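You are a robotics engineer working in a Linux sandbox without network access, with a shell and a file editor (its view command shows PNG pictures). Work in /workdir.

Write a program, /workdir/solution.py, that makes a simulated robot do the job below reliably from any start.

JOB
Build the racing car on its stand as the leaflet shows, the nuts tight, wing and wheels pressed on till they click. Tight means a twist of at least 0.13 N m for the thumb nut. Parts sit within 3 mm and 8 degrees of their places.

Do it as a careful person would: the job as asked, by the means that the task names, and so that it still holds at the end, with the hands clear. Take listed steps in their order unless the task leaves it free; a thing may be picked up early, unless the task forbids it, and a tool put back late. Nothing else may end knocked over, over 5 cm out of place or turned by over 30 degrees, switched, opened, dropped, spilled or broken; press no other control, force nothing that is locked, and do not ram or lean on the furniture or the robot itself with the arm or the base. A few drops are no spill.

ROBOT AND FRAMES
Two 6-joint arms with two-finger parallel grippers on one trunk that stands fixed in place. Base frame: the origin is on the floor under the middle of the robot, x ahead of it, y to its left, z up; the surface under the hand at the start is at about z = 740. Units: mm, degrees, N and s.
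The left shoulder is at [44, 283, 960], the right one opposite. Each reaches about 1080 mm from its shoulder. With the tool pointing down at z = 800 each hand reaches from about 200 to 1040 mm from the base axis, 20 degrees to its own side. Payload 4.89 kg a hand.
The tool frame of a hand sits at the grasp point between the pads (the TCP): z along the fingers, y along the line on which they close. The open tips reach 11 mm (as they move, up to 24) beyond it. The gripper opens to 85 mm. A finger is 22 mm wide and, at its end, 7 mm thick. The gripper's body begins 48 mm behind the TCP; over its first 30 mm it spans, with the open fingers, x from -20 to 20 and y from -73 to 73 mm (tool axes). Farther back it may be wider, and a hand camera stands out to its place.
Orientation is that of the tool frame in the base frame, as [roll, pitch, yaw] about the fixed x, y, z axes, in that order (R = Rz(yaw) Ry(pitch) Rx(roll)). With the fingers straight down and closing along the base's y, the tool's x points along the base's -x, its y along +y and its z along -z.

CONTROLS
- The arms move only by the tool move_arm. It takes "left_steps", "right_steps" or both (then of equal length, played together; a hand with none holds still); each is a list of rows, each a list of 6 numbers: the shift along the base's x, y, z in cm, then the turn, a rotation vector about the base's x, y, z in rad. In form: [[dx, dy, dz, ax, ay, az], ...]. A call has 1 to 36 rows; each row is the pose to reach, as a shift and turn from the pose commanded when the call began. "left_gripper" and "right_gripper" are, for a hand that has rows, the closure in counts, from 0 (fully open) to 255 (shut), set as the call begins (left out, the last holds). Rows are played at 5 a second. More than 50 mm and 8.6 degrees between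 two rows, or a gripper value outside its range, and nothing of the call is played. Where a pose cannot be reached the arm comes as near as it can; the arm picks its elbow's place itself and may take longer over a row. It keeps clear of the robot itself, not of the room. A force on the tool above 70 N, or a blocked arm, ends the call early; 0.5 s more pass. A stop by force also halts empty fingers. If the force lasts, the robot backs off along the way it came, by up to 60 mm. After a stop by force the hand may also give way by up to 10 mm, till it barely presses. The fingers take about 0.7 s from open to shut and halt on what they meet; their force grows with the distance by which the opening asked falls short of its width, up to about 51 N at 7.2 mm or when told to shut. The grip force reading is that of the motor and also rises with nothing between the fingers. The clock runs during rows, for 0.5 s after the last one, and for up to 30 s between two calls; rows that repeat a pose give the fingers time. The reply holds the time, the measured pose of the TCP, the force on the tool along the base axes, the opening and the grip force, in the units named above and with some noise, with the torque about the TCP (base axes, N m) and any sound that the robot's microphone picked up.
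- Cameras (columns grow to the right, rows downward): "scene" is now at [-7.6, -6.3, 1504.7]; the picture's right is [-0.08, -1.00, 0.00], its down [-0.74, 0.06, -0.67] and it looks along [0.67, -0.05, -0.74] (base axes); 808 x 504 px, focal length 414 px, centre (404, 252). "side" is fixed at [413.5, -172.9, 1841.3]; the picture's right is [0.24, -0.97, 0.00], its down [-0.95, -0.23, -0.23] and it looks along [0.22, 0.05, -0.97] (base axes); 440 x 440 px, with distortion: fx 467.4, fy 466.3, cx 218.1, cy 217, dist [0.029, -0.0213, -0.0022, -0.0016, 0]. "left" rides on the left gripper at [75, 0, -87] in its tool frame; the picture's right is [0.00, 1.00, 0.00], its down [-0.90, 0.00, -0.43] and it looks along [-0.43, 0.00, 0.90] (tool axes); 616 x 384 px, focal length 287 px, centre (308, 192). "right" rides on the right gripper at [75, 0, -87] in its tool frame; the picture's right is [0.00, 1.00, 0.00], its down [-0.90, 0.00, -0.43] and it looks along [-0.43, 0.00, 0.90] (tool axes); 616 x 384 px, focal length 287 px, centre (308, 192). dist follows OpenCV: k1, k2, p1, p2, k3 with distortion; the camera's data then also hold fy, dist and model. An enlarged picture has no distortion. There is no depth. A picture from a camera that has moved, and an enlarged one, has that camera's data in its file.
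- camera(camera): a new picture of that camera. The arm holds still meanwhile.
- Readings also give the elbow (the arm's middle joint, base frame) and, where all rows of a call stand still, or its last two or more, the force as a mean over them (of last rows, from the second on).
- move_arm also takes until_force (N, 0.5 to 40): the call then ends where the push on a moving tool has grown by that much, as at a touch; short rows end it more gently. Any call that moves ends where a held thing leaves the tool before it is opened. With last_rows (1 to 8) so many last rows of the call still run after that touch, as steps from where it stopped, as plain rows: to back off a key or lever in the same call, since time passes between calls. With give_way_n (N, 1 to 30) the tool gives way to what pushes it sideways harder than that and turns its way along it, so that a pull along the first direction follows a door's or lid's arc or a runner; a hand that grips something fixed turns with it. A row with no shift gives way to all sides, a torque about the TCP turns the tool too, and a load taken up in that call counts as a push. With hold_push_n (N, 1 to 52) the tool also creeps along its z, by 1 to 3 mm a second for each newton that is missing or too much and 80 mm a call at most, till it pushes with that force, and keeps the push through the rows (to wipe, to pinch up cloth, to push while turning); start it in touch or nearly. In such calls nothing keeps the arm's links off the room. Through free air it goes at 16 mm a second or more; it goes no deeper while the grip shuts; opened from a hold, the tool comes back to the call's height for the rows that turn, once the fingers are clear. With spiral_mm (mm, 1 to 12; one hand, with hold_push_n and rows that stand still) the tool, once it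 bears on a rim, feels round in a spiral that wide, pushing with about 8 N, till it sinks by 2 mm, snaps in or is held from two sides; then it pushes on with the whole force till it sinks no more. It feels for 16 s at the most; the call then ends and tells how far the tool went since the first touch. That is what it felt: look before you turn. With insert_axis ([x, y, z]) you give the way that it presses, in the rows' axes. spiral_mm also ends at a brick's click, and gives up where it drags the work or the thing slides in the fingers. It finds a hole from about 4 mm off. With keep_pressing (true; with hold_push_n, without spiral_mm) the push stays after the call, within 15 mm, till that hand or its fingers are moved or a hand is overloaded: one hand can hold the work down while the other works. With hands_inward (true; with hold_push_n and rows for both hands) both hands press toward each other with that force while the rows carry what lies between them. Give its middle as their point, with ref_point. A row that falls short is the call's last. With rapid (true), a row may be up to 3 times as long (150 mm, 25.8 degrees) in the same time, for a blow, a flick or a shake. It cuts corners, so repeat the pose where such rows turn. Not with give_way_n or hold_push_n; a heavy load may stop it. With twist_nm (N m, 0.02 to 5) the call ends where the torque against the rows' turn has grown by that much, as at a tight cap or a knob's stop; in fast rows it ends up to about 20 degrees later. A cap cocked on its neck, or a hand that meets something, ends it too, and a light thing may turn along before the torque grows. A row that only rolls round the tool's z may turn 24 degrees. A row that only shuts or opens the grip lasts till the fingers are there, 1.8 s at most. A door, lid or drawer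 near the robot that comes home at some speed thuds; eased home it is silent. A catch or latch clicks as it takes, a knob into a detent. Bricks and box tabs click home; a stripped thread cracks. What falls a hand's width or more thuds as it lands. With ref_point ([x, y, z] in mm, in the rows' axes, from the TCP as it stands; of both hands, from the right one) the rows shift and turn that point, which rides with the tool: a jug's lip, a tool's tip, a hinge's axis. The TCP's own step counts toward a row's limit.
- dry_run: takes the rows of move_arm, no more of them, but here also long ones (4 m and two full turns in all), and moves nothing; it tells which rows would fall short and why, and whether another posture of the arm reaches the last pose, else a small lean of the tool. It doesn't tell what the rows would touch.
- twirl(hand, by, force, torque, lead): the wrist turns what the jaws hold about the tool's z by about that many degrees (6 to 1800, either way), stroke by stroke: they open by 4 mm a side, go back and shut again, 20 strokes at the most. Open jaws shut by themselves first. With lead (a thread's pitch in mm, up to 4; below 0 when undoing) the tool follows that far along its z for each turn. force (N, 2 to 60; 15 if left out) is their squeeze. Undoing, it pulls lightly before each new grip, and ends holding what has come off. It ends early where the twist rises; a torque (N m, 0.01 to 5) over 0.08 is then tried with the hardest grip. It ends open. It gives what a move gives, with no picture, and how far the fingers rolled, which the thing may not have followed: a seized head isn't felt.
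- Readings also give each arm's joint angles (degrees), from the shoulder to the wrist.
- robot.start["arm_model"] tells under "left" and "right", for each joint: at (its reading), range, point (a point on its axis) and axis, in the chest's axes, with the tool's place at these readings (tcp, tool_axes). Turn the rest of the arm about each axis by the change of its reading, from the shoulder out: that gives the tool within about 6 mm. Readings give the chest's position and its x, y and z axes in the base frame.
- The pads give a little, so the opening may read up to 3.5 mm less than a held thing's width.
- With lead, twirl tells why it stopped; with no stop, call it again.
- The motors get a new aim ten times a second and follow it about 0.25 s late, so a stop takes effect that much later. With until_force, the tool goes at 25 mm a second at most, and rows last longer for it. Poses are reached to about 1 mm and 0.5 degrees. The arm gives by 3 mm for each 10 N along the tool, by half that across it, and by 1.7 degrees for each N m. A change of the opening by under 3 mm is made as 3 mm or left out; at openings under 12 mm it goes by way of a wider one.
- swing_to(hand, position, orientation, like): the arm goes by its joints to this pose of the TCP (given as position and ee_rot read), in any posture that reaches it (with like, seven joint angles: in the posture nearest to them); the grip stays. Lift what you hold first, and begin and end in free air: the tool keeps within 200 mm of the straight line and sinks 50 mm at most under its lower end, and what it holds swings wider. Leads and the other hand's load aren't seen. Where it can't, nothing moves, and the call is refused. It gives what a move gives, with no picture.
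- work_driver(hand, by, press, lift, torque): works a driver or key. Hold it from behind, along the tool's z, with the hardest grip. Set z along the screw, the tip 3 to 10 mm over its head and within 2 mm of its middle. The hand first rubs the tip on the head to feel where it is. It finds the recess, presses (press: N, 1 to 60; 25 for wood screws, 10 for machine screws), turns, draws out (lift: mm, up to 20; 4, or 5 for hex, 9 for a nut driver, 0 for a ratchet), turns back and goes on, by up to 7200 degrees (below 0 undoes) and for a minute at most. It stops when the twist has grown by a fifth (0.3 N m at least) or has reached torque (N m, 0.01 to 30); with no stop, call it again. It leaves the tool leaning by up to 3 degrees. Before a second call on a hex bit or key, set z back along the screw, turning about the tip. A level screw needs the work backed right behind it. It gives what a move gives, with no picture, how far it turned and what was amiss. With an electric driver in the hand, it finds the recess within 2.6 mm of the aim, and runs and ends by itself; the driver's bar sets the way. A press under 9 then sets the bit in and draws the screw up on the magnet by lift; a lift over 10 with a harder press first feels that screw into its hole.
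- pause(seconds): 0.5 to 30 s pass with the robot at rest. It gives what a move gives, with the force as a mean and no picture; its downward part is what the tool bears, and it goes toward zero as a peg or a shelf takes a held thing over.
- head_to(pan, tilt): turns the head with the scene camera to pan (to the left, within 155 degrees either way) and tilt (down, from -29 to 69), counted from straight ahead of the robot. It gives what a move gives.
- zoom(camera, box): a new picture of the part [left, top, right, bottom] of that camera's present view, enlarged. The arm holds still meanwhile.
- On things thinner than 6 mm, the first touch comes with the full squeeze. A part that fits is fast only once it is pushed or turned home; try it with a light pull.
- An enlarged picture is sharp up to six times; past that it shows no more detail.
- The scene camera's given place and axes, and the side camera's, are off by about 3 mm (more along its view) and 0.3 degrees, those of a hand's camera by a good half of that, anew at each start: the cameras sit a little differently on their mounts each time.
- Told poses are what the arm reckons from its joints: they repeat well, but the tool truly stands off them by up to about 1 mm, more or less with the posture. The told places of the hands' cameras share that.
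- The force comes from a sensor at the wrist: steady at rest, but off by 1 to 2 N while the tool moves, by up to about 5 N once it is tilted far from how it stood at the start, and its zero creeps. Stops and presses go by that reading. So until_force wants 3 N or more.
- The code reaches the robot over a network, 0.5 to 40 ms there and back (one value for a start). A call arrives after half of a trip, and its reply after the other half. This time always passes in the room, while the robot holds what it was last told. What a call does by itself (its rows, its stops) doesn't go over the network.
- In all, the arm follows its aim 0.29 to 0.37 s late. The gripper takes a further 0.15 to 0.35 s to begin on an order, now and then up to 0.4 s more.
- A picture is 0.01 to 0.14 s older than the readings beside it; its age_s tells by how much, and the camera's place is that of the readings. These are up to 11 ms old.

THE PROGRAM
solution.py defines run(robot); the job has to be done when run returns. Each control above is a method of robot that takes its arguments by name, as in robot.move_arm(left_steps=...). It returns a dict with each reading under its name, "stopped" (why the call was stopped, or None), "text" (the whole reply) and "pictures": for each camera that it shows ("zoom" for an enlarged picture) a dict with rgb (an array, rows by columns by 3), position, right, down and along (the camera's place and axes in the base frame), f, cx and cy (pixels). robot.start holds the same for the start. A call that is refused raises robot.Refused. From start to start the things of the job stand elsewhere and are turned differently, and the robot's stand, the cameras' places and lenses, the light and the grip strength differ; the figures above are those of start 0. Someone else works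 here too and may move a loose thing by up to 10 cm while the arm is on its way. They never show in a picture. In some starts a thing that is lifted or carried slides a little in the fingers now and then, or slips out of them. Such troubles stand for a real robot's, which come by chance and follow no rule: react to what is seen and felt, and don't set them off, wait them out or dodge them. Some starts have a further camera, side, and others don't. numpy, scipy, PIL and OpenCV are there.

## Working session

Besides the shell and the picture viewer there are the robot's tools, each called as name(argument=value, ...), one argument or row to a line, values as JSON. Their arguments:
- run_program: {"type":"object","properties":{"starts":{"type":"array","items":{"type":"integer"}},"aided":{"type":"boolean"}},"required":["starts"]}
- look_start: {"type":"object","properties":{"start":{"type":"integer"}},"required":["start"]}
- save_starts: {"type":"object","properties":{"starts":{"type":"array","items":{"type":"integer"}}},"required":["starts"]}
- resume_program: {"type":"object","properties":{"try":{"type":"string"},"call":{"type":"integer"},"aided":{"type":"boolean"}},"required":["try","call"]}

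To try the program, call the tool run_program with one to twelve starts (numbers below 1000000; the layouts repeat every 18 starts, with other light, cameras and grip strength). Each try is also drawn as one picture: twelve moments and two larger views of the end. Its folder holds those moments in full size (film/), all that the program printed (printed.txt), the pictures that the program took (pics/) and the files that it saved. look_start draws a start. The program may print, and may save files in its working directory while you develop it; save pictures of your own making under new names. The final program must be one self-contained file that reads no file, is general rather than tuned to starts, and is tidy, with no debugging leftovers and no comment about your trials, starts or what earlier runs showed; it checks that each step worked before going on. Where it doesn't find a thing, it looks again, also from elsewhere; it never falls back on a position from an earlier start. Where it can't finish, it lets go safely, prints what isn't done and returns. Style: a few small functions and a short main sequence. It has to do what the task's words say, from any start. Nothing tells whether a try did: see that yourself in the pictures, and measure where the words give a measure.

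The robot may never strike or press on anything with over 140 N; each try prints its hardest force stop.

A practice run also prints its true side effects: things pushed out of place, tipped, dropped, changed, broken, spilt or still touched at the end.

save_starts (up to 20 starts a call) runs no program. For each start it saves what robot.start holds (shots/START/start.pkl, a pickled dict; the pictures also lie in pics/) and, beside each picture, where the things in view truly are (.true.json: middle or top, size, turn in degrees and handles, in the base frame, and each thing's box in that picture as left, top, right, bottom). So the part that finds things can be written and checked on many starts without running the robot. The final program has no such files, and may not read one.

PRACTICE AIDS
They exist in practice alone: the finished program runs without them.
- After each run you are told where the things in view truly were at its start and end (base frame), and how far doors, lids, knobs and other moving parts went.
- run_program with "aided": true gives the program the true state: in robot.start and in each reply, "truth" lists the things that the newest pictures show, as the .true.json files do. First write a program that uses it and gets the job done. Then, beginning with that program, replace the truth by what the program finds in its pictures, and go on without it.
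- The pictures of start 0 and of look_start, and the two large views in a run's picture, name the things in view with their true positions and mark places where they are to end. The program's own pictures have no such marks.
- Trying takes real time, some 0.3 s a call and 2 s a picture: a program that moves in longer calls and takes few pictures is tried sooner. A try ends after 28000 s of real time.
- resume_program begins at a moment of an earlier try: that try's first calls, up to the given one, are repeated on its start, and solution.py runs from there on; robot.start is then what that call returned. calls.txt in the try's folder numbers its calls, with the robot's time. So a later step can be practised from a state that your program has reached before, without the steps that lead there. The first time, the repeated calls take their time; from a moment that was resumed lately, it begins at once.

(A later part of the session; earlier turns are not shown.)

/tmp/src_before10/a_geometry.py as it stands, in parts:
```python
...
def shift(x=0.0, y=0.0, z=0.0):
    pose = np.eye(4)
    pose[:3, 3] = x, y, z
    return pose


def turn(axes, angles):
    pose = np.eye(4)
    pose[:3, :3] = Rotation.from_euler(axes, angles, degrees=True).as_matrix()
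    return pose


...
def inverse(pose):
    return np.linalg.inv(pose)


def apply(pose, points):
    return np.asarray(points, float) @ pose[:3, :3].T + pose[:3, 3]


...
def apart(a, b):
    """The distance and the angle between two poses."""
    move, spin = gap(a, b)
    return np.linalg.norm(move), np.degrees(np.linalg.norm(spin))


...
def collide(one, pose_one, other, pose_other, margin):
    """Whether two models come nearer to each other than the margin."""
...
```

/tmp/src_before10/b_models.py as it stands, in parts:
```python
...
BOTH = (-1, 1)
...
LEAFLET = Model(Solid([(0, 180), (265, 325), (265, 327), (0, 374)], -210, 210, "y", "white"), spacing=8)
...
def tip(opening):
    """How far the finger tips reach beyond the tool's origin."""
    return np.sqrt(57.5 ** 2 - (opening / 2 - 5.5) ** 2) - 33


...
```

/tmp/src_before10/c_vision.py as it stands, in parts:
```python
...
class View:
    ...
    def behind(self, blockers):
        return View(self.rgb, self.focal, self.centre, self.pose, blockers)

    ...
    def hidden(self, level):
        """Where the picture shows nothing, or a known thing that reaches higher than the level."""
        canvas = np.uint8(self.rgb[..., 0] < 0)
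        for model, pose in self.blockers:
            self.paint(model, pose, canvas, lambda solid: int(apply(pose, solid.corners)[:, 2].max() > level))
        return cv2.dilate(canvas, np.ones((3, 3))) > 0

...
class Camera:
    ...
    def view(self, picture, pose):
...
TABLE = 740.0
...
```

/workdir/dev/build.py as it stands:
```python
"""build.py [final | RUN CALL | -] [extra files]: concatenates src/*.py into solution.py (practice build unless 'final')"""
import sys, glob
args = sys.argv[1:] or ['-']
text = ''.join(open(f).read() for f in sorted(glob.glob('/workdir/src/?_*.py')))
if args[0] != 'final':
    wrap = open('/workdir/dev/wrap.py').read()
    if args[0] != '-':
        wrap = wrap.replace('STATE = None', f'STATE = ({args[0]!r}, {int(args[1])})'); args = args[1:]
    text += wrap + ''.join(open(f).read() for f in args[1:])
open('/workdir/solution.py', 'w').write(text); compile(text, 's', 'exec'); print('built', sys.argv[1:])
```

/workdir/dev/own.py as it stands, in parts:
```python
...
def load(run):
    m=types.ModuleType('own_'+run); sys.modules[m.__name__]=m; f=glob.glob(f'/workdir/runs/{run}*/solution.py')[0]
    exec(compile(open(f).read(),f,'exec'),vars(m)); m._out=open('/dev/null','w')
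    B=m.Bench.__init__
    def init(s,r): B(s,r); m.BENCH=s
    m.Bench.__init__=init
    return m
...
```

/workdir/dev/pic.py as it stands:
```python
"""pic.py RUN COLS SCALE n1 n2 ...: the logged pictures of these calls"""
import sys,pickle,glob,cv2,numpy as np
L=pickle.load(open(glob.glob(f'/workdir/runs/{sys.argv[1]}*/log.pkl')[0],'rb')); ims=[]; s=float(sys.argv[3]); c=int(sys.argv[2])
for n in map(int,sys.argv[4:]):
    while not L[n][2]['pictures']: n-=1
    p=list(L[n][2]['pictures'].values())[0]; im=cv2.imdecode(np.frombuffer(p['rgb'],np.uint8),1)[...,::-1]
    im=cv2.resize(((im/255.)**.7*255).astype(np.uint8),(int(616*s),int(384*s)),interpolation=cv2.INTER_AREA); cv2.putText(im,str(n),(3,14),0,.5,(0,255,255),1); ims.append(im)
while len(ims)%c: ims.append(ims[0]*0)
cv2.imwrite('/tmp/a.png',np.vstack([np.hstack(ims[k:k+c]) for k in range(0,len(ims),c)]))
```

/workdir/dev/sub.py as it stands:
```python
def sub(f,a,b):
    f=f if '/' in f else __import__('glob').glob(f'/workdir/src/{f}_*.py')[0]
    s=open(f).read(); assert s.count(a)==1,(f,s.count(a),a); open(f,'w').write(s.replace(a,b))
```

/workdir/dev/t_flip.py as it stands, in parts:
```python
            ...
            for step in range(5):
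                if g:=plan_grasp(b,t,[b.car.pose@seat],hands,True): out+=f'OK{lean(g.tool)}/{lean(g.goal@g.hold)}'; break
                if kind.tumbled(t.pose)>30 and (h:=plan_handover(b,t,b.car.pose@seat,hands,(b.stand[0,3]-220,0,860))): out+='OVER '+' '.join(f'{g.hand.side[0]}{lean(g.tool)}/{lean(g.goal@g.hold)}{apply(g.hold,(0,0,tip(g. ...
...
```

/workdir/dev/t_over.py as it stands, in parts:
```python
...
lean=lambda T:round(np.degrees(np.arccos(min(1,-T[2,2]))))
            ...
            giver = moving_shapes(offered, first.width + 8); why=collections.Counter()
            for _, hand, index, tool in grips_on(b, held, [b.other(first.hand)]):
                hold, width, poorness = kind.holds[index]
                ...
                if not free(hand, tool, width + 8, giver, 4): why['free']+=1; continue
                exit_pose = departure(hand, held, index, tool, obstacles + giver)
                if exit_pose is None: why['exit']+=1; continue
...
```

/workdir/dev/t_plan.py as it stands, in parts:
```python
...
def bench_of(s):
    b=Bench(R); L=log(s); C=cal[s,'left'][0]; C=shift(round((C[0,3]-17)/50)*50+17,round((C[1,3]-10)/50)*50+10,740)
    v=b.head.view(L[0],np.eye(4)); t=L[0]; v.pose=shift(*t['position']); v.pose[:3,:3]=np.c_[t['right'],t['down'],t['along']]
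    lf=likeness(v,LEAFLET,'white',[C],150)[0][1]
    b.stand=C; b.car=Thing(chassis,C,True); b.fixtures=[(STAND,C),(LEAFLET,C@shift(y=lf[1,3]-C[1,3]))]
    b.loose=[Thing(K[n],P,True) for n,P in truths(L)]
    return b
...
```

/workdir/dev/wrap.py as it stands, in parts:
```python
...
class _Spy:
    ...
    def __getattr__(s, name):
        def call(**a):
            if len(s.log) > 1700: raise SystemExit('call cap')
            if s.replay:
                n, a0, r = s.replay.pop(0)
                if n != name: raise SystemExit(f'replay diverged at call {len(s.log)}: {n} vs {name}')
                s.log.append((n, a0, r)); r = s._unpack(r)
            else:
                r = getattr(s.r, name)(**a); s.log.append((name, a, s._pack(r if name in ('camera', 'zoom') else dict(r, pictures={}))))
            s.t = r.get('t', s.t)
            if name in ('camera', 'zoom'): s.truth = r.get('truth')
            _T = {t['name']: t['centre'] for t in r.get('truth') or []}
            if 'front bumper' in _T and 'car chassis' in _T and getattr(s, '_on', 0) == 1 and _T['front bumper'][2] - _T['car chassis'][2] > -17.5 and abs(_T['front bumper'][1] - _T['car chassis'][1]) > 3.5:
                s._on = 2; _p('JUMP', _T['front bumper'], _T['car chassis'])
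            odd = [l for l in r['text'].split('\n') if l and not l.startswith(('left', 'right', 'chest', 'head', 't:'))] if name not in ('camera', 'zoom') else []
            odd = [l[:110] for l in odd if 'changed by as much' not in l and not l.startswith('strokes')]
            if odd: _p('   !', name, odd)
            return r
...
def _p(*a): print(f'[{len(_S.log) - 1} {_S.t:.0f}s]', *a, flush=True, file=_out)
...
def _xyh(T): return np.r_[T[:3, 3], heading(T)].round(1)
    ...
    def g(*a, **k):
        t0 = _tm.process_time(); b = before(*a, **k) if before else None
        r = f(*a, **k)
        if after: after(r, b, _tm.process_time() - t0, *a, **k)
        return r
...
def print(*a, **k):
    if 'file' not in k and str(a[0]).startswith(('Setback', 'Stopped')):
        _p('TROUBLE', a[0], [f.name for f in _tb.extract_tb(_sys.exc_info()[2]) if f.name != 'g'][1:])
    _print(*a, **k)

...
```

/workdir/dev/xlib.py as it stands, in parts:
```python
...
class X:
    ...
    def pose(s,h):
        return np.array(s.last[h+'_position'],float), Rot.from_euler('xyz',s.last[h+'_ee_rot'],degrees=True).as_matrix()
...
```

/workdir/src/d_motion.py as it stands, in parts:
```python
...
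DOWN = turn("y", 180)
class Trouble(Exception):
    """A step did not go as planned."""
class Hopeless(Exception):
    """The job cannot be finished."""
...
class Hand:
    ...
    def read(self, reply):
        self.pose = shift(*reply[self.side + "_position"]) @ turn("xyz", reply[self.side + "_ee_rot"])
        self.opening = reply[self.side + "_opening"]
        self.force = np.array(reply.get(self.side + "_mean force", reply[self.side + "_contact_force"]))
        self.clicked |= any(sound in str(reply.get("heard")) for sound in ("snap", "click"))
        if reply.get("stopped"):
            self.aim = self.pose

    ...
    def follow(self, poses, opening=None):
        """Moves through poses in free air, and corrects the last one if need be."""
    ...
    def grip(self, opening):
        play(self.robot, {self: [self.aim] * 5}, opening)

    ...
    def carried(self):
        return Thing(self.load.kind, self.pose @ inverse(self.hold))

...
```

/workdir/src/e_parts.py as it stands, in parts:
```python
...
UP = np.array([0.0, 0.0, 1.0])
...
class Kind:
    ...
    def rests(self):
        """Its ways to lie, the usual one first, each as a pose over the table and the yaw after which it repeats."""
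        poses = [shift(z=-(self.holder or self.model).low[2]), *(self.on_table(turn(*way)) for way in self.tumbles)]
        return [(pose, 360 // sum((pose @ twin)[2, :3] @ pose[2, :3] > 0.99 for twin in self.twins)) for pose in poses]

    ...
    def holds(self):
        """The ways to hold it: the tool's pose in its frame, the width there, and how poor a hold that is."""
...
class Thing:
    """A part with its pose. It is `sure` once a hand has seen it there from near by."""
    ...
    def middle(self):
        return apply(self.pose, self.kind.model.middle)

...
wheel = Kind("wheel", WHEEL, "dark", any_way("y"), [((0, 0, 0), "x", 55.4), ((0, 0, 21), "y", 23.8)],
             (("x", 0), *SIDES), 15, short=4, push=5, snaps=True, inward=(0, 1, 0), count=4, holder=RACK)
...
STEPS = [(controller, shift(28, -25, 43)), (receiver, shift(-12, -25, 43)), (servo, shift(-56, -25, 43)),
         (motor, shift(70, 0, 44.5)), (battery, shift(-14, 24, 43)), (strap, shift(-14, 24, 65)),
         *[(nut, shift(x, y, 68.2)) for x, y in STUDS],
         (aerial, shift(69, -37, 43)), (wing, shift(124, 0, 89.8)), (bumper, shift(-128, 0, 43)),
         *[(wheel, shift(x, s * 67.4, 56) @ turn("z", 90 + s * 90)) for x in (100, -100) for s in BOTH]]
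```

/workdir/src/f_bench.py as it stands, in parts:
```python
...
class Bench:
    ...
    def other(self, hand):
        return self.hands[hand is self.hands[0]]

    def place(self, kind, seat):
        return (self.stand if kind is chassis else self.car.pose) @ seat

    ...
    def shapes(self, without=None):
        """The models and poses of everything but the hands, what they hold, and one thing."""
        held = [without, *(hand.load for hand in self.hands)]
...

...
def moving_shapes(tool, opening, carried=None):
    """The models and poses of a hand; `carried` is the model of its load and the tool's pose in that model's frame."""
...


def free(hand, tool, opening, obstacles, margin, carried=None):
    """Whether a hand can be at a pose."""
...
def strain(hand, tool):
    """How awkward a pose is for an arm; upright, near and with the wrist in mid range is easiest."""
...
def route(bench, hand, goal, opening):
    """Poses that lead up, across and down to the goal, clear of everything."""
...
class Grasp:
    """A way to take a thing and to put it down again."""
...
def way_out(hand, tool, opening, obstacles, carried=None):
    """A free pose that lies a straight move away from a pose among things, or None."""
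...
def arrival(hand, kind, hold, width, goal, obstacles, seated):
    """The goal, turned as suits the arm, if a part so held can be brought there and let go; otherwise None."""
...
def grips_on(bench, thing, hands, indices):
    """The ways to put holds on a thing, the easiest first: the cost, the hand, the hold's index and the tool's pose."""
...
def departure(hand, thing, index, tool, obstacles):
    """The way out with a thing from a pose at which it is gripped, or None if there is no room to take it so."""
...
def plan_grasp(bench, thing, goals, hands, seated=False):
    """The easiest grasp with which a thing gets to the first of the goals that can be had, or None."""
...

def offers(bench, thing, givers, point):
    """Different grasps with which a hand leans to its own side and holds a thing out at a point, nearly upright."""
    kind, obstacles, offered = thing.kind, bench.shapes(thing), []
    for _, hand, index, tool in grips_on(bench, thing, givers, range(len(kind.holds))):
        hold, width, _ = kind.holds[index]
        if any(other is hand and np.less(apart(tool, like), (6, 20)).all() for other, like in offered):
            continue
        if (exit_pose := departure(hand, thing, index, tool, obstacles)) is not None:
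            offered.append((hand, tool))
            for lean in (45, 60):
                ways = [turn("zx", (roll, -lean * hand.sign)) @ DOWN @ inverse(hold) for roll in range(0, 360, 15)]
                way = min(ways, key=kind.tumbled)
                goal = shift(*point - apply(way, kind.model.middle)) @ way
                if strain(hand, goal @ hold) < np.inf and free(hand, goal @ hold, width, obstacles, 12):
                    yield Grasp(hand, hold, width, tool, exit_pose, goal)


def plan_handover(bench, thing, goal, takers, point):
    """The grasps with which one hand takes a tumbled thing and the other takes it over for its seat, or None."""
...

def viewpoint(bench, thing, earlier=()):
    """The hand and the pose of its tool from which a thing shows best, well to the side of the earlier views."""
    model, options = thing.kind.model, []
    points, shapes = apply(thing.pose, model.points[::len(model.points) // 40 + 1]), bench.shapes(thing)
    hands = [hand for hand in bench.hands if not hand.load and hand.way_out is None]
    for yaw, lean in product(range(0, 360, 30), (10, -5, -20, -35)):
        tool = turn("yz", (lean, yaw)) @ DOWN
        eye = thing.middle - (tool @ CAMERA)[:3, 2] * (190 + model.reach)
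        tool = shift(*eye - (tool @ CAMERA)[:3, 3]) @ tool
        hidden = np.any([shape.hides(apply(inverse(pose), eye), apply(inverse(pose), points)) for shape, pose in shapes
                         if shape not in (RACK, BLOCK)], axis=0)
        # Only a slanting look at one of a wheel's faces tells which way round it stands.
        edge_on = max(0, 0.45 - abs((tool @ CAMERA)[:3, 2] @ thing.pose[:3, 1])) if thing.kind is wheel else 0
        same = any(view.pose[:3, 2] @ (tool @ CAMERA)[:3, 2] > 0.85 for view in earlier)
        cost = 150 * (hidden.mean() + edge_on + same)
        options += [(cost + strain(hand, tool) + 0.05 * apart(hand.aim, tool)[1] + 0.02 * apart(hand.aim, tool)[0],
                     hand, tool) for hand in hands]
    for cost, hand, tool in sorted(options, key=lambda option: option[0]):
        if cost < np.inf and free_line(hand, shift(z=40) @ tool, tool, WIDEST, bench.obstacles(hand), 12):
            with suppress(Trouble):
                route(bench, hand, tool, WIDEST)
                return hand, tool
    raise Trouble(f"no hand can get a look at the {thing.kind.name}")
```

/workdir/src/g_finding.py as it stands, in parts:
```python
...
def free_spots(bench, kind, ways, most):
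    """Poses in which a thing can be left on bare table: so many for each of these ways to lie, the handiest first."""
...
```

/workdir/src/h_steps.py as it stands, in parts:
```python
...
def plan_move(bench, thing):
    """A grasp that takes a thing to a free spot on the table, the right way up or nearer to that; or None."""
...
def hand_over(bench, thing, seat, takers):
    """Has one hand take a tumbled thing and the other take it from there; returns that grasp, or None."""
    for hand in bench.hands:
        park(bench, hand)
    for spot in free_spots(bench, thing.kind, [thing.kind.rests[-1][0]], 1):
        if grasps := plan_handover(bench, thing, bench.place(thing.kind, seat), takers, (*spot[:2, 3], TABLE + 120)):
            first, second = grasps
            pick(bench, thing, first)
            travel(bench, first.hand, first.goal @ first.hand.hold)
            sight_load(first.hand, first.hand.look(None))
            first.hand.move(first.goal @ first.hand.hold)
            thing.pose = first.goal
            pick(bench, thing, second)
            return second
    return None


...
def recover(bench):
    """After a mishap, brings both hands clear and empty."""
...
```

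```bash
cd /workdir/dev && cat > /tmp/e1.py <<'EOF'
from sub import sub
sub('e','''((0, 0, 1.6), "y", 16), ((0, 3, 7.25), "z", 14.5)],''','''((0, 0, 1.6), "y", 16), ((0, 3, 7.25), "z", 14.5),
              *[((x, 3, 1.6), "z", 3.2) for x in (-42, 42)]],''')
sub('e','''[((0, 0, 13), "x", 20), *[((0, s * 38.5, 15), "x", 20) for s in BOTH], ((4, 0, 8.2), "z", 16.4)],''','''[((0, 0, 13), "x", 20), *[((0, s * 38.5, 15), "x", 20) for s in BOTH],
               *[((4, y, 8.2), "z", 16.4) for y in (0, -26, 26)]],''')
EOF
PYTHONPATH=.:$PYTHONPATH python3 /tmp/e1.py && OMP_NUM_THREADS=1 PYTHONPATH=.:$PYTHONPATH timeout 550 python3 t_flip.py strap bumper; grep -n "^\[5[5-7][0-9] " ../runs/051_start83/log.txt | cut -c1-200; python3 pic.py 051_start83 3 0.8 564 567 570; cat replay.py own.py
```

```text
strap 1 OVER r11/45[-42.  -3.   2.] l45/0[0. 0. 6.] || OVER l11/45[42. -3.  2.] r45/0[0. 0. 6.] 4s
strap 2 180>60(60/60 h4) OK15/15 || OVER l30/45[3. 0. 7.] r60/45[-13.   0.  13.] 10s
bumper 1 90>60(45/52 h4) OK0/0 || 90>60(45/52 h4) OK0/0 19s
201:[550 1167s]    ! move_arm ['heard: thud', 'stopped in row 5 (right hand): the held thing left the tool; the commanded pose is now the measured one']
202:[550 1167s] TROUBLE Setback: the wheel slipped out of the fingers. ['fit', 'insert', 'travel', 'follow', 'check_load']
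203:[556 1178s]   askew 0.15 [630.8 -47.9 791.9  30.7  89.2  -5.8] 8s
204:[556 1178s] confirm wheel 0 False 0.15 v2 [635.4   4.2 779.7 175.7] moved [0. 0.] true-est [-9.4 84.8 -3.7] yaw -4.0 tilt 90
205:[561 1190s] spot wheel [] 7.3s
206:[561 1190s] spot wheel [[878.0, 2.0, 768.0, 1.0]] 9.1s
207:[570 1221s]   askew 0.34 [876.8  -8.1 760.1  50.1 160.4  28. ] 9s
208:[570 1221s] confirm wheel 0 False 0.34 v3 [877.7   1.9 767.7   1.1] moved [0. 0.] true-est [0.3 0.1 0.3] yaw -179.0 tilt 90
209:[570 1221s] spot wheel [] 9.5s
"""replay.py RUN [NCALLS]: runs the present sources on the recorded replies; import and use go(run, n) for the state"""
from lib import *
import lib, glob
exec(compile(open('/workdir/dev/wrap.py').read(),'wrap.py','exec'),vars(lib))
class Off:
    offline=True; Refused=KeyError
    def __getattr__(s,n): raise SystemExit('end of the record')
_B=lib.Bench.__init__
def _init(s,r): _B(s,r); lib.BENCH=s
lib.Bench.__init__=_init
def go(run,n=10**6,state=None):
    lib.STATE=state and (run,state); lib.REPLAY=(glob.glob(f'/workdir/runs/{run}*/log.pkl')[0],n); lib.run(Off()); return lib.BENCH
if __name__=='__main__': go(sys.argv[1],int(sys.argv[2]) if sys.argv[2:] else 10**6)
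VERD=[]
_v=lib.verdict
def _vv(view,model,colour,pose,*a):
    r=_v(view,model,colour,pose,*a); VERD.append((len(lib._S.log)-1,view,model,colour,r[1],r[0])); return r
lib.verdict=_vv
def tile(v,model,pose,text='',size=300,cl=True):
    p=v.cut(apply(pose,model.middle),model.reach+12,(model.reach+12)*2/size); p.blockers=v.blockers
    a=overlay(p,[(model,pose)]); cv2.putText(a,text,(2,12),0,.45,(0,255,255),1); c=classes(p); hd=p.hidden(apply(pose,model.middle)[2]-2); c[hd]=c[hd]//2+60
    a=cv2.resize(a,(size,size)); c=cv2.resize(c,(size,size))
    return np.hstack([a,c]) if cl else a
def best_at(n): return max((x for x in VERD if x[0]==n),key=lambda x:x[-1])
def quiet(): lib._out=open('/dev/null','w')
"""replays a run with its own solution.py: m=load(run); hook things; replay(m,run,n,state)"""
import types,glob,sys
class Off:
    offline=True; Refused=KeyError
    def __getattr__(s,n): raise SystemExit('end of the record')
def load(run):
    m=types.ModuleType('own_'+run); sys.modules[m.__name__]=m; f=glob.glob(f'/workdir/runs/{run}*/solution.py')[0]
    exec(compile(open(f).read(),f,'exec'),vars(m)); m._out=open('/dev/null','w')
    B=m.Bench.__init__
    def init(s,r): B(s,r); m.BENCH=s
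    m.Bench.__init__=init
    return m
def replay(m,run,n=10**6,state=None):
    m.STATE=state and (run,state); m.REPLAY=(glob.glob(f'/workdir/runs/{run}*/log.pkl')[0],n); m.run(Off()); return m.BENCH
```

View /tmp/a.png

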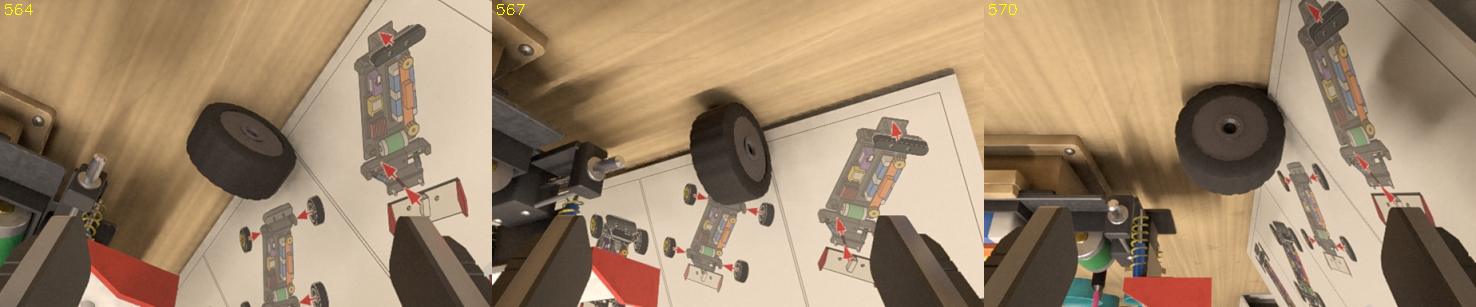

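```bash
cd /workdir/dev && cat > /tmp/e1.py <<'EOF'
from sub import sub
sub('c','''    hidden = patch.hidden(middle[2])
''','''    hidden = patch.behind(shape for shape in view.blockers if shape[0] is not LEAFLET).hidden(middle[2])
''')
EOF
PYTHONPATH=.:$PYTHONPATH python3 /tmp/e1.py; cat > t_leaf.py <<'EOF'
import sys; sys.argv=[sys.argv[0],'nothing']
from t_flip import *
b=bench_of(11); print(b.stand[:2,3], b.fixtures[1][1][:2,3])
for n in (11,14):
  for y,yaw in ((2,1),(-90,1),(-60,25),(100,-10),(-90,90),(-200,60)):
    for ri in (1,2,3):
        b=bench_of(11); b.fitted=STEPS[:n]; x=878 if ri==1 and yaw<50 else 868
        t=Thing(wheel,shift(x,y,740)@turn('z',yaw)@wheel.rests[ri][0],True); b.loose=[t]; seat=STEPS[n][1]; t0=time.time()
        hands=[h for h in b.hands if h.sign*seat[1,3]>0]; out=''
        if g:=plan_grasp(b,t,[b.car.pose@seat],hands,True): out=f'OK{lean(g.tool)}/{lean(g.goal@g.hold)}'
        elif ri>1 and (h:=plan_handover(b,t,b.car.pose@seat,hands,(b.stand[0,3]-220,0,860))): out='OVER'
        elif g:=plan_move(b,t): out=f'move {lean(g.tool)}/{lean(g.goal@g.hold)} {apply(g.hold,(0,0,tip(g.width))).round()}'
        else: out='STUCK'
        print(n,y,yaw,ri,out,round(time.time()-t0),flush=True)
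EOF
(OMP_NUM_THREADS=1 PYTHONPATH=.:$PYTHONPATH timeout 560 python3 t_leaf.py > /tmp/f1.txt 2>&1 &
sed -i 's/exit_pose = departure(hand, held, index, tool, obstacles + giver)/exit_pose = way_out(hand, tool, width + 8, [*obstacles, *giver, (kind.model, first.goal)])/; s/grips_on(b, held, \[b.other(first.hand)\])/grips_on(b, held, [b.other(first.hand)], good[b.other(first.hand)])/' t_over.py; OMP_NUM_THREADS=1 PYTHONPATH=.:$PYTHONPATH timeout 500 python3 t_over.py bumper 2>&1 | cut -c1-200 | sed -n '4,44p'; wait); cat /tmp/f1.txt
```

```text
   right 0 [-5.  0.  8.] [-1.  0. -0.] w 16.4 tumbled 45 {'poor': 30, 'exit': 8}
   right 0 [-5.  0.  8.] [-1.  0. -0.] w 16.4 tumbled 30 {'poor': 34}
   right 0 [-5.  0.  8.] [-1.  0. -0.] w 16.4 tumbled 45 {'poor': 30, 'exit': 8}
   right 0 [-5.  0.  8.] [-1.  0. -0.] w 16.4 tumbled 30 {'giver': 34}
   right 0 [ -5. -26.   8.] [-1.  0. -0.] w 16.4 tumbled 45 {'free': 20, 'poor': 18}
   right 0 [ -5. -26.   8.] [-1.  0. -0.] w 16.4 tumbled 30 {'free': 20, 'poor': 14}
   right 0 [ -5. -26.   8.] [-1.  0. -0.] w 16.4 tumbled 45 {'free': 20, 'poor': 18}
   right 0 [ -5. -26.   8.] [-1.  0. -0.] w 16.4 tumbled 30 {'free': 20, 'giver': 14}
   right 0 [-5. 26.  8.] [-1.  0. -0.] w 16.4 tumbled 45 {'poor': 12, 'free': 18, 'exit': 8}
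   right 0 [-5. 26.  8.] [-1.  0. -0.] w 16.4 tumbled 30 {'poor': 20, 'free': 14}
   right 0 [-5. 26.  8.] [-1.  0. -0.] w 16.4 tumbled 45 {'poor': 12, 'free': 18, 'exit': 8}
   right 0 [-5. 26.  8.] [-1.  0. -0.] w 16.4 tumbled 30 {'giver': 20, 'free': 14}
   left 0 [-5.  0.  8.] [-1.  0. -0.] w 16.4 tumbled 45 {'poor': 30, 'exit': 8}
   left 0 [-5.  0.  8.] [-1.  0. -0.] w 16.4 tumbled 30 {'giver': 34}
   left 0 [ -5. -26.   8.] [-1.  0. -0.] w 16.4 tumbled 45 {'poor': 12, 'free': 18, 'exit': 8}
   left 0 [ -5. -26.   8.] [-1.  0. -0.] w 16.4 tumbled 30 {'giver': 20, 'free': 14}
   left 0 [-5. 26.  8.] [-1.  0. -0.] w 16.4 tumbled 45 {'free': 20, 'poor': 18}
   left 0 [-5. 26.  8.] [-1.  0. -0.] w 16.4 tumbled 30 {'free': 20, 'giver': 14}
   left 0 [-5.  0.  8.] [-1.  0. -0.] w 16.4 tumbled 45 {'poor': 30, 'exit': 8}
   left 0 [-5.  0.  8.] [-1.  0. -0.] w 16.4 tumbled 30 {'poor': 34}
   left 0 [ -5. -26.   8.] [-1.  0. -0.] w 16.4 tumbled 45 {'poor': 12, 'free': 18, 'exit': 8}
   left 0 [ -5. -26.   8.] [-1.  0. -0.] w 16.4 tumbled 30 {'poor': 20, 'free': 14}
   right 0 [1. 0. 8.] [-1.  0. -0.] w 16.4 tumbled 45 {'poor': 30, 'exit': 8}
   right 0 [1. 0. 8.] [-1.  0. -0.] w 16.4 tumbled 30 {'poor': 34}
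   left 0 [-5. 26.  8.] [-1.  0. -0.] w 16.4 tumbled 45 {'free': 20, 'poor': 18}
   left 0 [-5. 26.  8.] [-1.  0. -0.] w 16.4 tumbled 30 {'free': 20, 'poor': 14}
   right 0 [1. 0. 8.] [-1.  0. -0.] w 16.4 tumbled 45 {'poor': 30, 'exit': 8}
   right 0 [1. 0. 8.] [-1.  0. -0.] w 16.4 tumbled 30 {'giver': 34}
   right 0 [  1. -26.   8.] [-1.  0. -0.] w 16.4 tumbled 45 {'free': 20, 'poor': 18}
   right 0 [  1. -26.   8.] [-1.  0. -0.] w 16.4 tumbled 30 {'free': 20, 'poor': 14}
   right 0 [  1. -26.   8.] [-1.  0. -0.] w 16.4 tumbled 45 {'free': 20, 'poor': 18}
   right 0 [  1. -26.   8.] [-1.  0. -0.] w 16.4 tumbled 30 {'free': 20, 'giver': 14}
   right 0 [ 1. 26.  8.] [-1.  0. -0.] w 16.4 tumbled 45 {'poor': 12, 'free': 18, 'exit': 8}
   right 0 [ 1. 26.  8.] [-1.  0. -0.] w 16.4 tumbled 30 {'poor': 20, 'free': 14}
   right 0 [-5.  7.  8.] [-1.  0. -0.] w 16.4 tumbled 45 {'poor': 30, 'exit': 8}
   right 0 [-5.  7.  8.] [-1.  0. -0.] w 16.4 tumbled 30 {'poor': 34}
   right 0 [-5. -7.  8.] [-1.  0. -0.] w 16.4 tumbled 45 {'poor': 30, 'exit': 8}
   right 0 [-5. -7.  8.] [-1.  0. -0.] w 16.4 tumbled 30 {'poor': 34}
   right 0 [-5. -7.  8.] [-1.  0. -0.] w 16.4 tumbled 45 {'poor': 30, 'exit': 8}
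   right 0 [-5. -7.  8.] [-1.  0. -0.] w 16.4 tumbled 30 {'giver': 34}
   right 0 [-5.  7.  8.] [-1.  0. -0.] w 16.4 tumbled 45 {'poor': 30, 'exit': 8}
[717. -90.] [717.   -84.14]
11 2 1 1 move 30/0 [-0. -0.  6.] 6
11 2 1 2 OVER 4
11 2 1 3 move 45/47 [-0. -1. -1.] 9
11 -90 1 1 STUCK 7
11 -90 1 2 STUCK 3
11 -90 1 3 STUCK 5
11 -60 25 1 STUCK 6
11 -60 25 2 STUCK 3
11 -60 25 3 STUCK 5
11 100 -10 1 OK30/0 1
11 100 -10 2 OVER 3
11 100 -10 3 OK30/61 2
11 -90 90 1 STUCK 5
11 -90 90 2 STUCK 3
11 -90 90 3 STUCK 5
11 -200 60 1 OK0/0 1
11 -200 60 2 move 45/47 [-0. -2.  2.] 3
11 -200 60 3 OK45/45 2
14 2 1 1 OK33/15 3
14 2 1 2 STUCK 3
14 2 1 3 STUCK 4
14 -90 1 1 STUCK 6
14 -90 1 2 STUCK 4
14 -90 1 3 STUCK 4
14 -60 25 1 STUCK 5
14 -60 25 2 STUCK 3
14 -60 25 3 STUCK 4
14 100 -10 1 OK30/0 1
14 100 -10 2 OVER 7
14 100 -10 3 OK45/45 2
14 -90 90 1 STUCK 5
14 -90 90 2 STUCK 3
14 -90 90 3 STUCK 4
14 -200 60 1 move 0/0 [-0. -0.  9.] 2
14 -200 60 2 OVER 4
14 -200 60 3 OVER 5
```

```bash
cd /workdir/dev && cat > /tmp/e1.py <<'EOF'
from sub import sub
import re
s=open('/workdir/src/f_bench.py').read()
a=s.index('def offers('); b=s.index('def viewpoint(')
s=s[:a]+'''def offers(bench, thing, hand, point, wanted):
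    """Different grasps with which a hand leans to its own side and shows a thing at a point for the wanted hold."""
    kind, obstacles, offered = thing.kind, bench.shapes(thing), []
    for _, _, index, tool in grips_on(bench, thing, [hand], range(len(kind.holds))):
        hold, width, _ = kind.holds[index]
        if any(np.less(apart(tool, earlier), (6, 20)).all() for earlier in offered):
            continue
        if (exit_pose := departure(hand, thing, index, tool, obstacles)) is not None:
            offered.append(tool)
            for lean in (45, 60):
                ways = [turn("zx", (roll, -lean * hand.sign)) @ DOWN @ inverse(hold) for roll in range(0, 360, 15)]
                way = min(ways, key=lambda way: min((way @ twin @ wanted)[2, 2] for twin in kind.twins))
                goal = shift(*point - apply(way, kind.model.middle)) @ way
                if strain(hand, goal @ hold) < np.inf and free(hand, goal @ hold, width, obstacles, 12):
                    yield Grasp(hand, hold, width, tool, exit_pose, goal)


def plan_handover(bench, thing, goal, hand, point):
    """The grasps with which the other hand takes a tumbled thing and this one takes it over for its seat, or None."""
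    kind, obstacles = thing.kind, bench.shapes(thing)
    endings = {index: pose for index, (hold, width, poorness) in enumerate(kind.holds)
               if poorness < 23 and (pose := arrival(hand, kind, hold, width, goal, obstacles, True)) is not None}
    if not endings:
        return None
    best = min(endings, key=lambda index: kind.holds[index][2] + strain(hand, endings[index] @ kind.holds[index][0]))
    for first in islice(offers(bench, thing, bench.other(hand), point, kind.holds[best][0]), 30):
        offered = first.goal @ first.hold
        giver = moving_shapes(offered, first.width + 8)
        for _, _, index, tool in grips_on(bench, Thing(kind, first.goal), [hand], endings):
            hold, width, _ = kind.holds[index]
            if not free(hand, tool, width + 8, giver, 4):
                continue
            way_in = way_out(hand, tool, width + 8, [*obstacles, *giver, (kind.model, first.goal)])
            taker = moving_shapes(tool, width, (kind.model, inverse(first.goal) @ tool))
            if way_in is not None and way_out(first.hand, offered, first.width + 4, taker) is not None:
                return first, Grasp(hand, hold, width, tool, way_in, endings[index])
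    return None


'''+s[b:]
open('/workdir/src/f_bench.py','w').write(s)
sub('h','''    for spot in free_spots(bench, thing.kind, [thing.kind.rests[-1][0]], 1):
        if grasps := plan_handover(bench, thing, bench.place(thing.kind, seat), takers, (*spot[:2, 3], TABLE + 120)):
''','''    spots = free_spots(bench, thing.kind, [thing.kind.rests[-1][0]], 1)
    for spot, hand in product(spots, sorted(takers, key=lambda hand: hand.sign * thing.middle[1])):
        if grasps := plan_handover(bench, thing, bench.place(thing.kind, seat), hand, (*spot[:2, 3], TABLE + 120)):
''')
sub('/workdir/dev/t_flip.py','(h:=plan_handover(b,t,b.car.pose@seat,hands,(b.stand[0,3]-220,0,860)))','(h:=next(filter(None,(plan_handover(b,t,b.car.pose@seat,hh,(b.stand[0,3]-220,0,860)) for hh in sorted(hands,key=lambda hand: hand.sign*t.middle[1]))),None))')
sub('/workdir/dev/t_flip.py',"out+=f'OK{lean(g.tool)}/{lean(g.goal@g.hold)}'","out+=f'OK{lean(g.tool)}/{lean(g.goal@g.hold)}{apply(g.hold,(0,0,tip(g.width))).round()}p{[p for h,w,p in kind.holds if h is g.hold][0]:.0f}'")
EOF
PYTHONPATH=.:$PYTHONPATH python3 /tmp/e1.py && (OMP_NUM_THREADS=1 PYTHONPATH=.:$PYTHONPATH timeout 550 python3 t_flip.py wheel battery strap wing servo > /tmp/f1.txt 2>&1 & OMP_NUM_THREADS=1 PYTHONPATH=.:$PYTHONPATH timeout 550 python3 t_flip.py motor controller aerial receiver bumper > /tmp/f2.txt 2>&1; wait; cat /tmp/f1.txt /tmp/f2.txt)
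```

```text
wheel 1 OK0/0[-0. -7. -9.]p14 || 0>0(0/0) OK0/0[-0. -7. -9.]p14 3s
wheel 2 OVER l0/45[-0. -9. -0.] r45/0[-0. -7.  9.] || OVER l0/45[-0. -9. -0.] r45/0[-0. -7.  9.] 6s
wheel 3 OK45/45[0. 2. 2.]p12 || OK30/60[0. 3. 2.]p12 4s
battery 1 OVER r0/45[-0.  1. 11.] l47/15[-27.   0.  12.] || OVER l0/45[-0.  1. 11.] r47/15[-27.   0.  12.] 3s
battery 2 OK60/30[-2.  0. 12.]p12 || OK60/30[-2.  0. 12.]p12 3s
battery 3 180>60(60/60 h4) OK60/30[-2.  0. 12.]p12 || OVER r30/45[-1.  0. 14.] l60/45[-37.   0.  16.] 11s
strap 1 OVER r11/45[-42.  -3.   2.] l45/0[0. 0. 6.] || OVER l11/45[42. -3.  2.] r45/0[0. 0. 6.] 3s
strap 2 OVER r30/45[3. 0. 7.] l60/45[-13.   0.  13.] || OVER l30/45[3. 0. 7.] r60/45[-13.   0.  13.] 3s
wing 1 OVER r30/45[  5. -11.   4.] l30/45[  5. -41.   5.] || OK30/60[  5. -11.   8.]p15 2s
wing 2 OK60/30[ 5. 34. -2.]p3 || OK45/45[  5. -19.   5.]p16 1s
wing 3 OK60/30[ 9.  0. 11.]p20 || OK60/30[ 9.  0. 11.]p20 0s
wing 4 180>60(60/60 h4) OK45/45[ 5. -6. -0.]p1 || 180>90(45/45) OK45/45[ 5. -6. -0.]p1 15s
servo 1 OVER r0/45[-0. -6. 16.] l45/0[ 0.  0. 10.] || OVER l0/45[-0. -6. 16.] r45/0[ 0.  0. 10.] 2s
servo 2 OVER r0/45[ 0.  6. 16.] l45/0[ 0.  0. 10.] || OVER l0/45[ 0.  6. 16.] r45/0[ 0.  0. 10.] 2s
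servo 3 OK60/30[ 3.  0. 14.]p6 || OK60/30[ 3.  0. 14.]p6 1s
servo 4 OK49/30[-3.  0. 14.]p6 || OVER r19/45[ 6. -9. 14.] l60/15[-5. -0. 11.] 3s
motor 1 OVER r0/45[ 0.  9. 13.] l45/0[ 0.  0. 16.] || OVER l0/45[ 0.  9. 13.] r45/0[ 0.  0. 16.] 3s
controller 1 OK60/30[ 0.  1. 14.]p22 || OVER l0/45[ 0.  9. 13.] r45/0[0. 0. 7.] 1s
controller 2 OK60/30[ 1.  0. 14.]p21 || OK60/30[ 1.  0. 14.]p21 1s
controller 3 180>90(30/60) OK60/30[ 0.  1. 14.]p22 || 180>90(30/60) OK60/30[ 0.  1. 14.]p22 8s
aerial 1 OK31/60[-3.  0. 20.]p31 || OK31/60[-3.  0. 20.]p31 7s
receiver 1 OVER r0/45[-0. -9. 12.] l45/0[ 0.  0. 10.] || OVER l0/45[-0. -9. 12.] r45/0[ 0.  0. 10.] 1s
receiver 2 OVER r0/45[ 0.  9. 13.] l45/0[ 0.  0. 10.] || OVER l0/45[ 0.  9. 13.] r45/0[ 0.  0. 10.] 1s
receiver 3 OK60/30[-1.  0. 14.]p21 || OK60/30[-1.  0. 14.]p21 0s
receiver 4 90>0(45/45) 0>0(0/0) OK0/0[ 0.  0. 10.]p12 || 90>0(45/45 h4) 0>0(0/0) OK0/0[ 0.  0. 10.]p12 7s
receiver 5 180>90(30/60) OVER l0/45[-0. -9. 12.] r45/0[ 0.  0. 10.] || 180>90(30/60) OVER l0/45[-0. -9. 12.] r45/0[ 0.  0. 10.] 4s
bumper 1 OVER r0/45[-5.  0.  8.] l45/60[  0. -38.  14.] || OVER l0/45[-5.  0.  8.] r45/60[  0. -38.  14.] 2s
```

```bash
cd /workdir/dev && cat > xtumble.py <<'EOF'

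# ---- experiment: lets each part fall once, leaning, over the table
_rng = np.random.default_rng()
_dropped, _insert = [], insert
def insert(bench, hand, seat):
    kind = hand.load.kind
    key = (kind, round(seat[0, 3]) if kind is wheel else 0)
    if kind is chassis or key in _dropped or kind.name in globals().get('SKIP', ()): return _insert(bench, hand, seat)
    _dropped.append(key)
    for _ in range(300):
        tool = turn('zyz', (_rng.uniform(0, 360), _rng.uniform(45, 62), _rng.uniform(0, 360))) @ DOWN
        pose = tool @ inverse(hand.hold)
        low = apply(pose, kind.model.corners)[:, 2].min(); mid = apply(pose, kind.model.middle)
        tool = shift(bench.stand[0, 3] + _rng.uniform(-260, 100) - mid[0], bench.stand[1, 3] + _rng.uniform(-250, 250) - mid[1], TABLE + _rng.uniform(30, 80) - low) @ tool
        low = tool @ inverse(hand.hold); low = shift(z=TABLE - apply(low, kind.model.corners)[:, 2].min()) @ low
        if strain(hand, tool) < np.inf and free(hand, tool, hand.width + 10, bench.obstacles(hand), 12, (kind.model, hand.hold)) and not any(collide(kind.model, low, *s, 10) for s in bench.shapes()):
            try: poses = route(bench, hand, tool, hand.width); break
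            except Trouble: pass
    else: return _insert(bench, hand, seat)
    hand.follow(poses)
    hand.grip(hand.width + 14); hand.grip(0)
    _p('DROPPED', kind.name, _xyh(hand.carried().pose))
    raise Trouble('dropped on purpose')
def persist(bench, job, *details):
    for attempt in range(6):
        try:
            if attempt: recover(bench)
            if attempt == 3:
                for thing in bench.loose: thing.sure = False
            return job(bench, *details)
        except (Trouble, bench.robot.Refused) as trouble:
            print(f"Setback: {trouble}.")
        except Hopeless as trouble:
            print(f"Setback: HOPELESS {trouble}."); break
    _p('GIVEN UP', details[0].name if details else job.__name__)
    recover(bench)
    if not details or details[0] in (strap, battery): raise Hopeless('x')
EOF
sed -i 's/len(s.log) > 1700/len(s.log) > 2600/' wrap.py; python3 build.py - xtumble.py; cat lg.sh
```

```text
built ['-', 'xtumble.py']
#!/bin/sh
# lg.sh [RUN]: short log
for d in $(ls -d /workdir/runs/${1:-$(ls /workdir/runs | tail -1 | cut -c1-3)}*); do echo "== $d"; grep -v 'spot\|confirm.*True\|  car\|  hold\|last look.*True\|picked\|  sq\|STATE\|  left\|  feel' $d/log.txt | cut -c1-${W:-190} | sed 's/  */ /g; s/array//g'; done
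```

run_program(
  starts=[92,98],
  aided=true,
)

```text
start 92: the program ran to its end; ended at 1127 s after 597 calls; force stops 0; side effects: none; picture: runs/053_start92/film.png
truly, at the start (base frame, mm): car battery middle [630.0, 264.0, 751.0], turned 63.0 degrees; finned controller middle [706.0, -68.0, 751.0], turned -73.0 degrees; small receiver middle [511.0, -54.0, 749.0], turned -6.0 degrees; steering servo middle [874.0, -300.0, 757.0], turned 51.0 degrees; car motor middle [697.0, 33.0, 753.0], turned 97.0 degrees; battery strap middle [641.0, 157.0, 747.0], turned -135.0 degrees; front bumper middle [565.0, 39.0, 748.0], turned -170.0 degrees; aerial tube middle [604.0, -258.0, 808.0], turned -117.0 degrees; racing wheel middle [416.0, 203.0, 776.0], turned -6.0 degrees; racing wheel middle [409.0, 135.0, 776.0], turned 174.0 degrees; racing wheel middle [500.0, 194.0, 776.0], turned -6.0 degrees; racing wheel middle [492.0, 126.0, 776.0], turned 174.0 degrees; thumb nut middle [662.0, -125.0, 746.0], turned -63.0 degrees; thumb nut middle [698.0, -168.0, 746.0], turned -131.0 degrees; rear wing middle [610.0, -182.0, 750.0], turned 0.0 degrees; aerial block middle [604.0, -258.0, 751.0], turned -117.0 degrees
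truly, at the end (base frame, mm): car battery middle [553.0, 173.0, 751.0], turned 168.0 degrees; finned controller middle [644.0, -66.0, 797.0], turned 89.0 degrees; small receiver middle [605.0, -65.0, 795.0], turned 89.0 degrees; steering servo middle [558.0, -65.0, 802.0], turned -91.0 degrees; car motor middle [687.0, -42.0, 797.0], turned -91.0 degrees; battery strap middle [437.0, -40.0, 747.0], turned 180.0 degrees; front bumper middle [397.0, -220.0, 748.0], turned 180.0 degrees; aerial tube middle [604.0, -258.0, 808.0], turned -117.0 degrees; racing wheel middle [416.0, 203.0, 776.0], turned -6.0 degrees; racing wheel middle [409.0, 135.0, 776.0], turned 174.0 degrees; racing wheel middle [499.0, 194.0, 776.0], turned -5.0 degrees; racing wheel middle [492.0, 126.0, 776.0], turned 174.0 degrees; thumb nut middle [662.0, -125.0, 746.0], turned -63.0 degrees; thumb nut middle [698.0, -168.0, 746.0], turned -131.0 degrees; rear wing middle [610.0, -182.0, 750.0], turned 0.0 degrees; brown mailer right front ear middle [448.0, 599.0, 741.0], turned to -0.0 degrees (shut 90.0, open 0.0)
truly, parts that move: brown mailer right front ear turns from 90 (shut) to 0 (open) degrees: -0 at the start, -0 to -0 on the way, -0 at the end
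Setback: the chassis slipped out of the fingers.
Setback: dropped on purpose.
Setback: dropped on purpose.
Setback: dropped on purpose.
Setback: dropped on purpose.
Setback: dropped on purpose.
Setback: the battery cannot be got at.
Setback: the battery cannot be got at.
Setback: the battery cannot be got at.
Setback: the battery cannot be got at.
Setback: the battery cannot be got at.
Stopped because x. Not done: battery, strap, thumb nut, thumb nut, aerial, wing, bumper, wheel, wheel, wheel, wheel.

start 98: the program ran to its end; ended at 1741 s after 815 calls; force stops 0; side effects: none; picture: runs/053_start98/film.png
truly, at the start (base frame, mm): car battery middle [731.0, 342.0, 751.0], turned -8.0 degrees; finned controller middle [692.0, 237.0, 751.0], turned -126.0 degrees; small receiver middle [647.0, 32.0, 749.0], turned -89.0 degrees; steering servo middle [390.0, 123.0, 757.0], turned -82.0 degrees; car motor middle [564.0, -14.0, 753.0], turned -169.0 degrees; battery strap middle [823.0, 406.0, 747.0], turned 12.0 degrees; front bumper middle [480.0, 39.0, 748.0], turned -100.0 degrees; aerial tube middle [676.0, -78.0, 808.0], turned -125.0 degrees; racing wheel middle [474.0, 278.0, 776.0], turned 26.0 degrees; racing wheel middle [504.0, 217.0, 776.0], turned -154.0 degrees; racing wheel middle [550.0, 315.0, 776.0], turned 26.0 degrees; racing wheel middle [580.0, 253.0, 776.0], turned -154.0 degrees; thumb nut middle [526.0, 33.0, 746.0], turned 115.0 degrees; thumb nut middle [550.0, -99.0, 746.0], turned 109.0 degrees; rear wing middle [748.0, -172.0, 750.0], turned 87.0 degrees; wheel board middle [526.0, 265.0, 746.0], turned -64.0 degrees
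truly, at the end (base frame, mm): car battery middle [444.0, 16.0, 751.0], turned 129.0 degrees; finned controller middle [753.0, 174.0, 751.0], turned -124.0 degrees; small receiver middle [605.0, 85.0, 793.0], turned -90.0 degrees; steering servo middle [558.0, 85.0, 800.0], turned -90.0 degrees; car motor middle [140.0, 121.0, 68.0], turned -54.0 degrees; battery strap middle [823.0, 406.0, 747.0], turned 12.0 degrees; front bumper middle [543.0, 10.0, 748.0], turned -112.0 degrees; aerial tube middle [676.0, -78.0, 808.0], turned -125.0 degrees; racing wheel middle [474.0, 278.0, 776.0], turned 26.0 degrees; racing wheel middle [504.0, 217.0, 776.0], turned -154.0 degrees; racing wheel middle [550.0, 315.0, 776.0], turned 26.0 degrees; racing wheel middle [580.0, 253.0, 776.0], turned -154.0 degrees; thumb nut middle [568.0, 3.0, 746.0], turned -1.0 degrees; thumb nut middle [550.0, -99.0, 746.0], turned 109.0 degrees; rear wing middle [748.0, -172.0, 750.0], turned 87.0 degrees; propeller duct middle [545.0, -408.0, 754.0], turned -90.0 degrees
Setback: the controller is no longer where it was.
Setback: the controller is no longer where it was.
Setback: the controller is no longer where it was.
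Setback: the controller is no longer where it was.
Setback: the controller is no longer where it was.
Setback: the controller is no longer where it was.
Setback: dropped on purpose.
Setback: dropped on purpose.
Setback: the servo is no longer where it was.
Setback: the servo is no longer where it was.
Setback: dropped on purpose.
Setback: HOPELESS the motor cannot be found.
Setback: dropped on purpose.
Setback: HOPELESS the battery cannot be found.
Stopped because x. Not done: battery, strap, thumb nut, thumb nut, aerial, wing, bumper, wheel, wheel, wheel, wheel.
```

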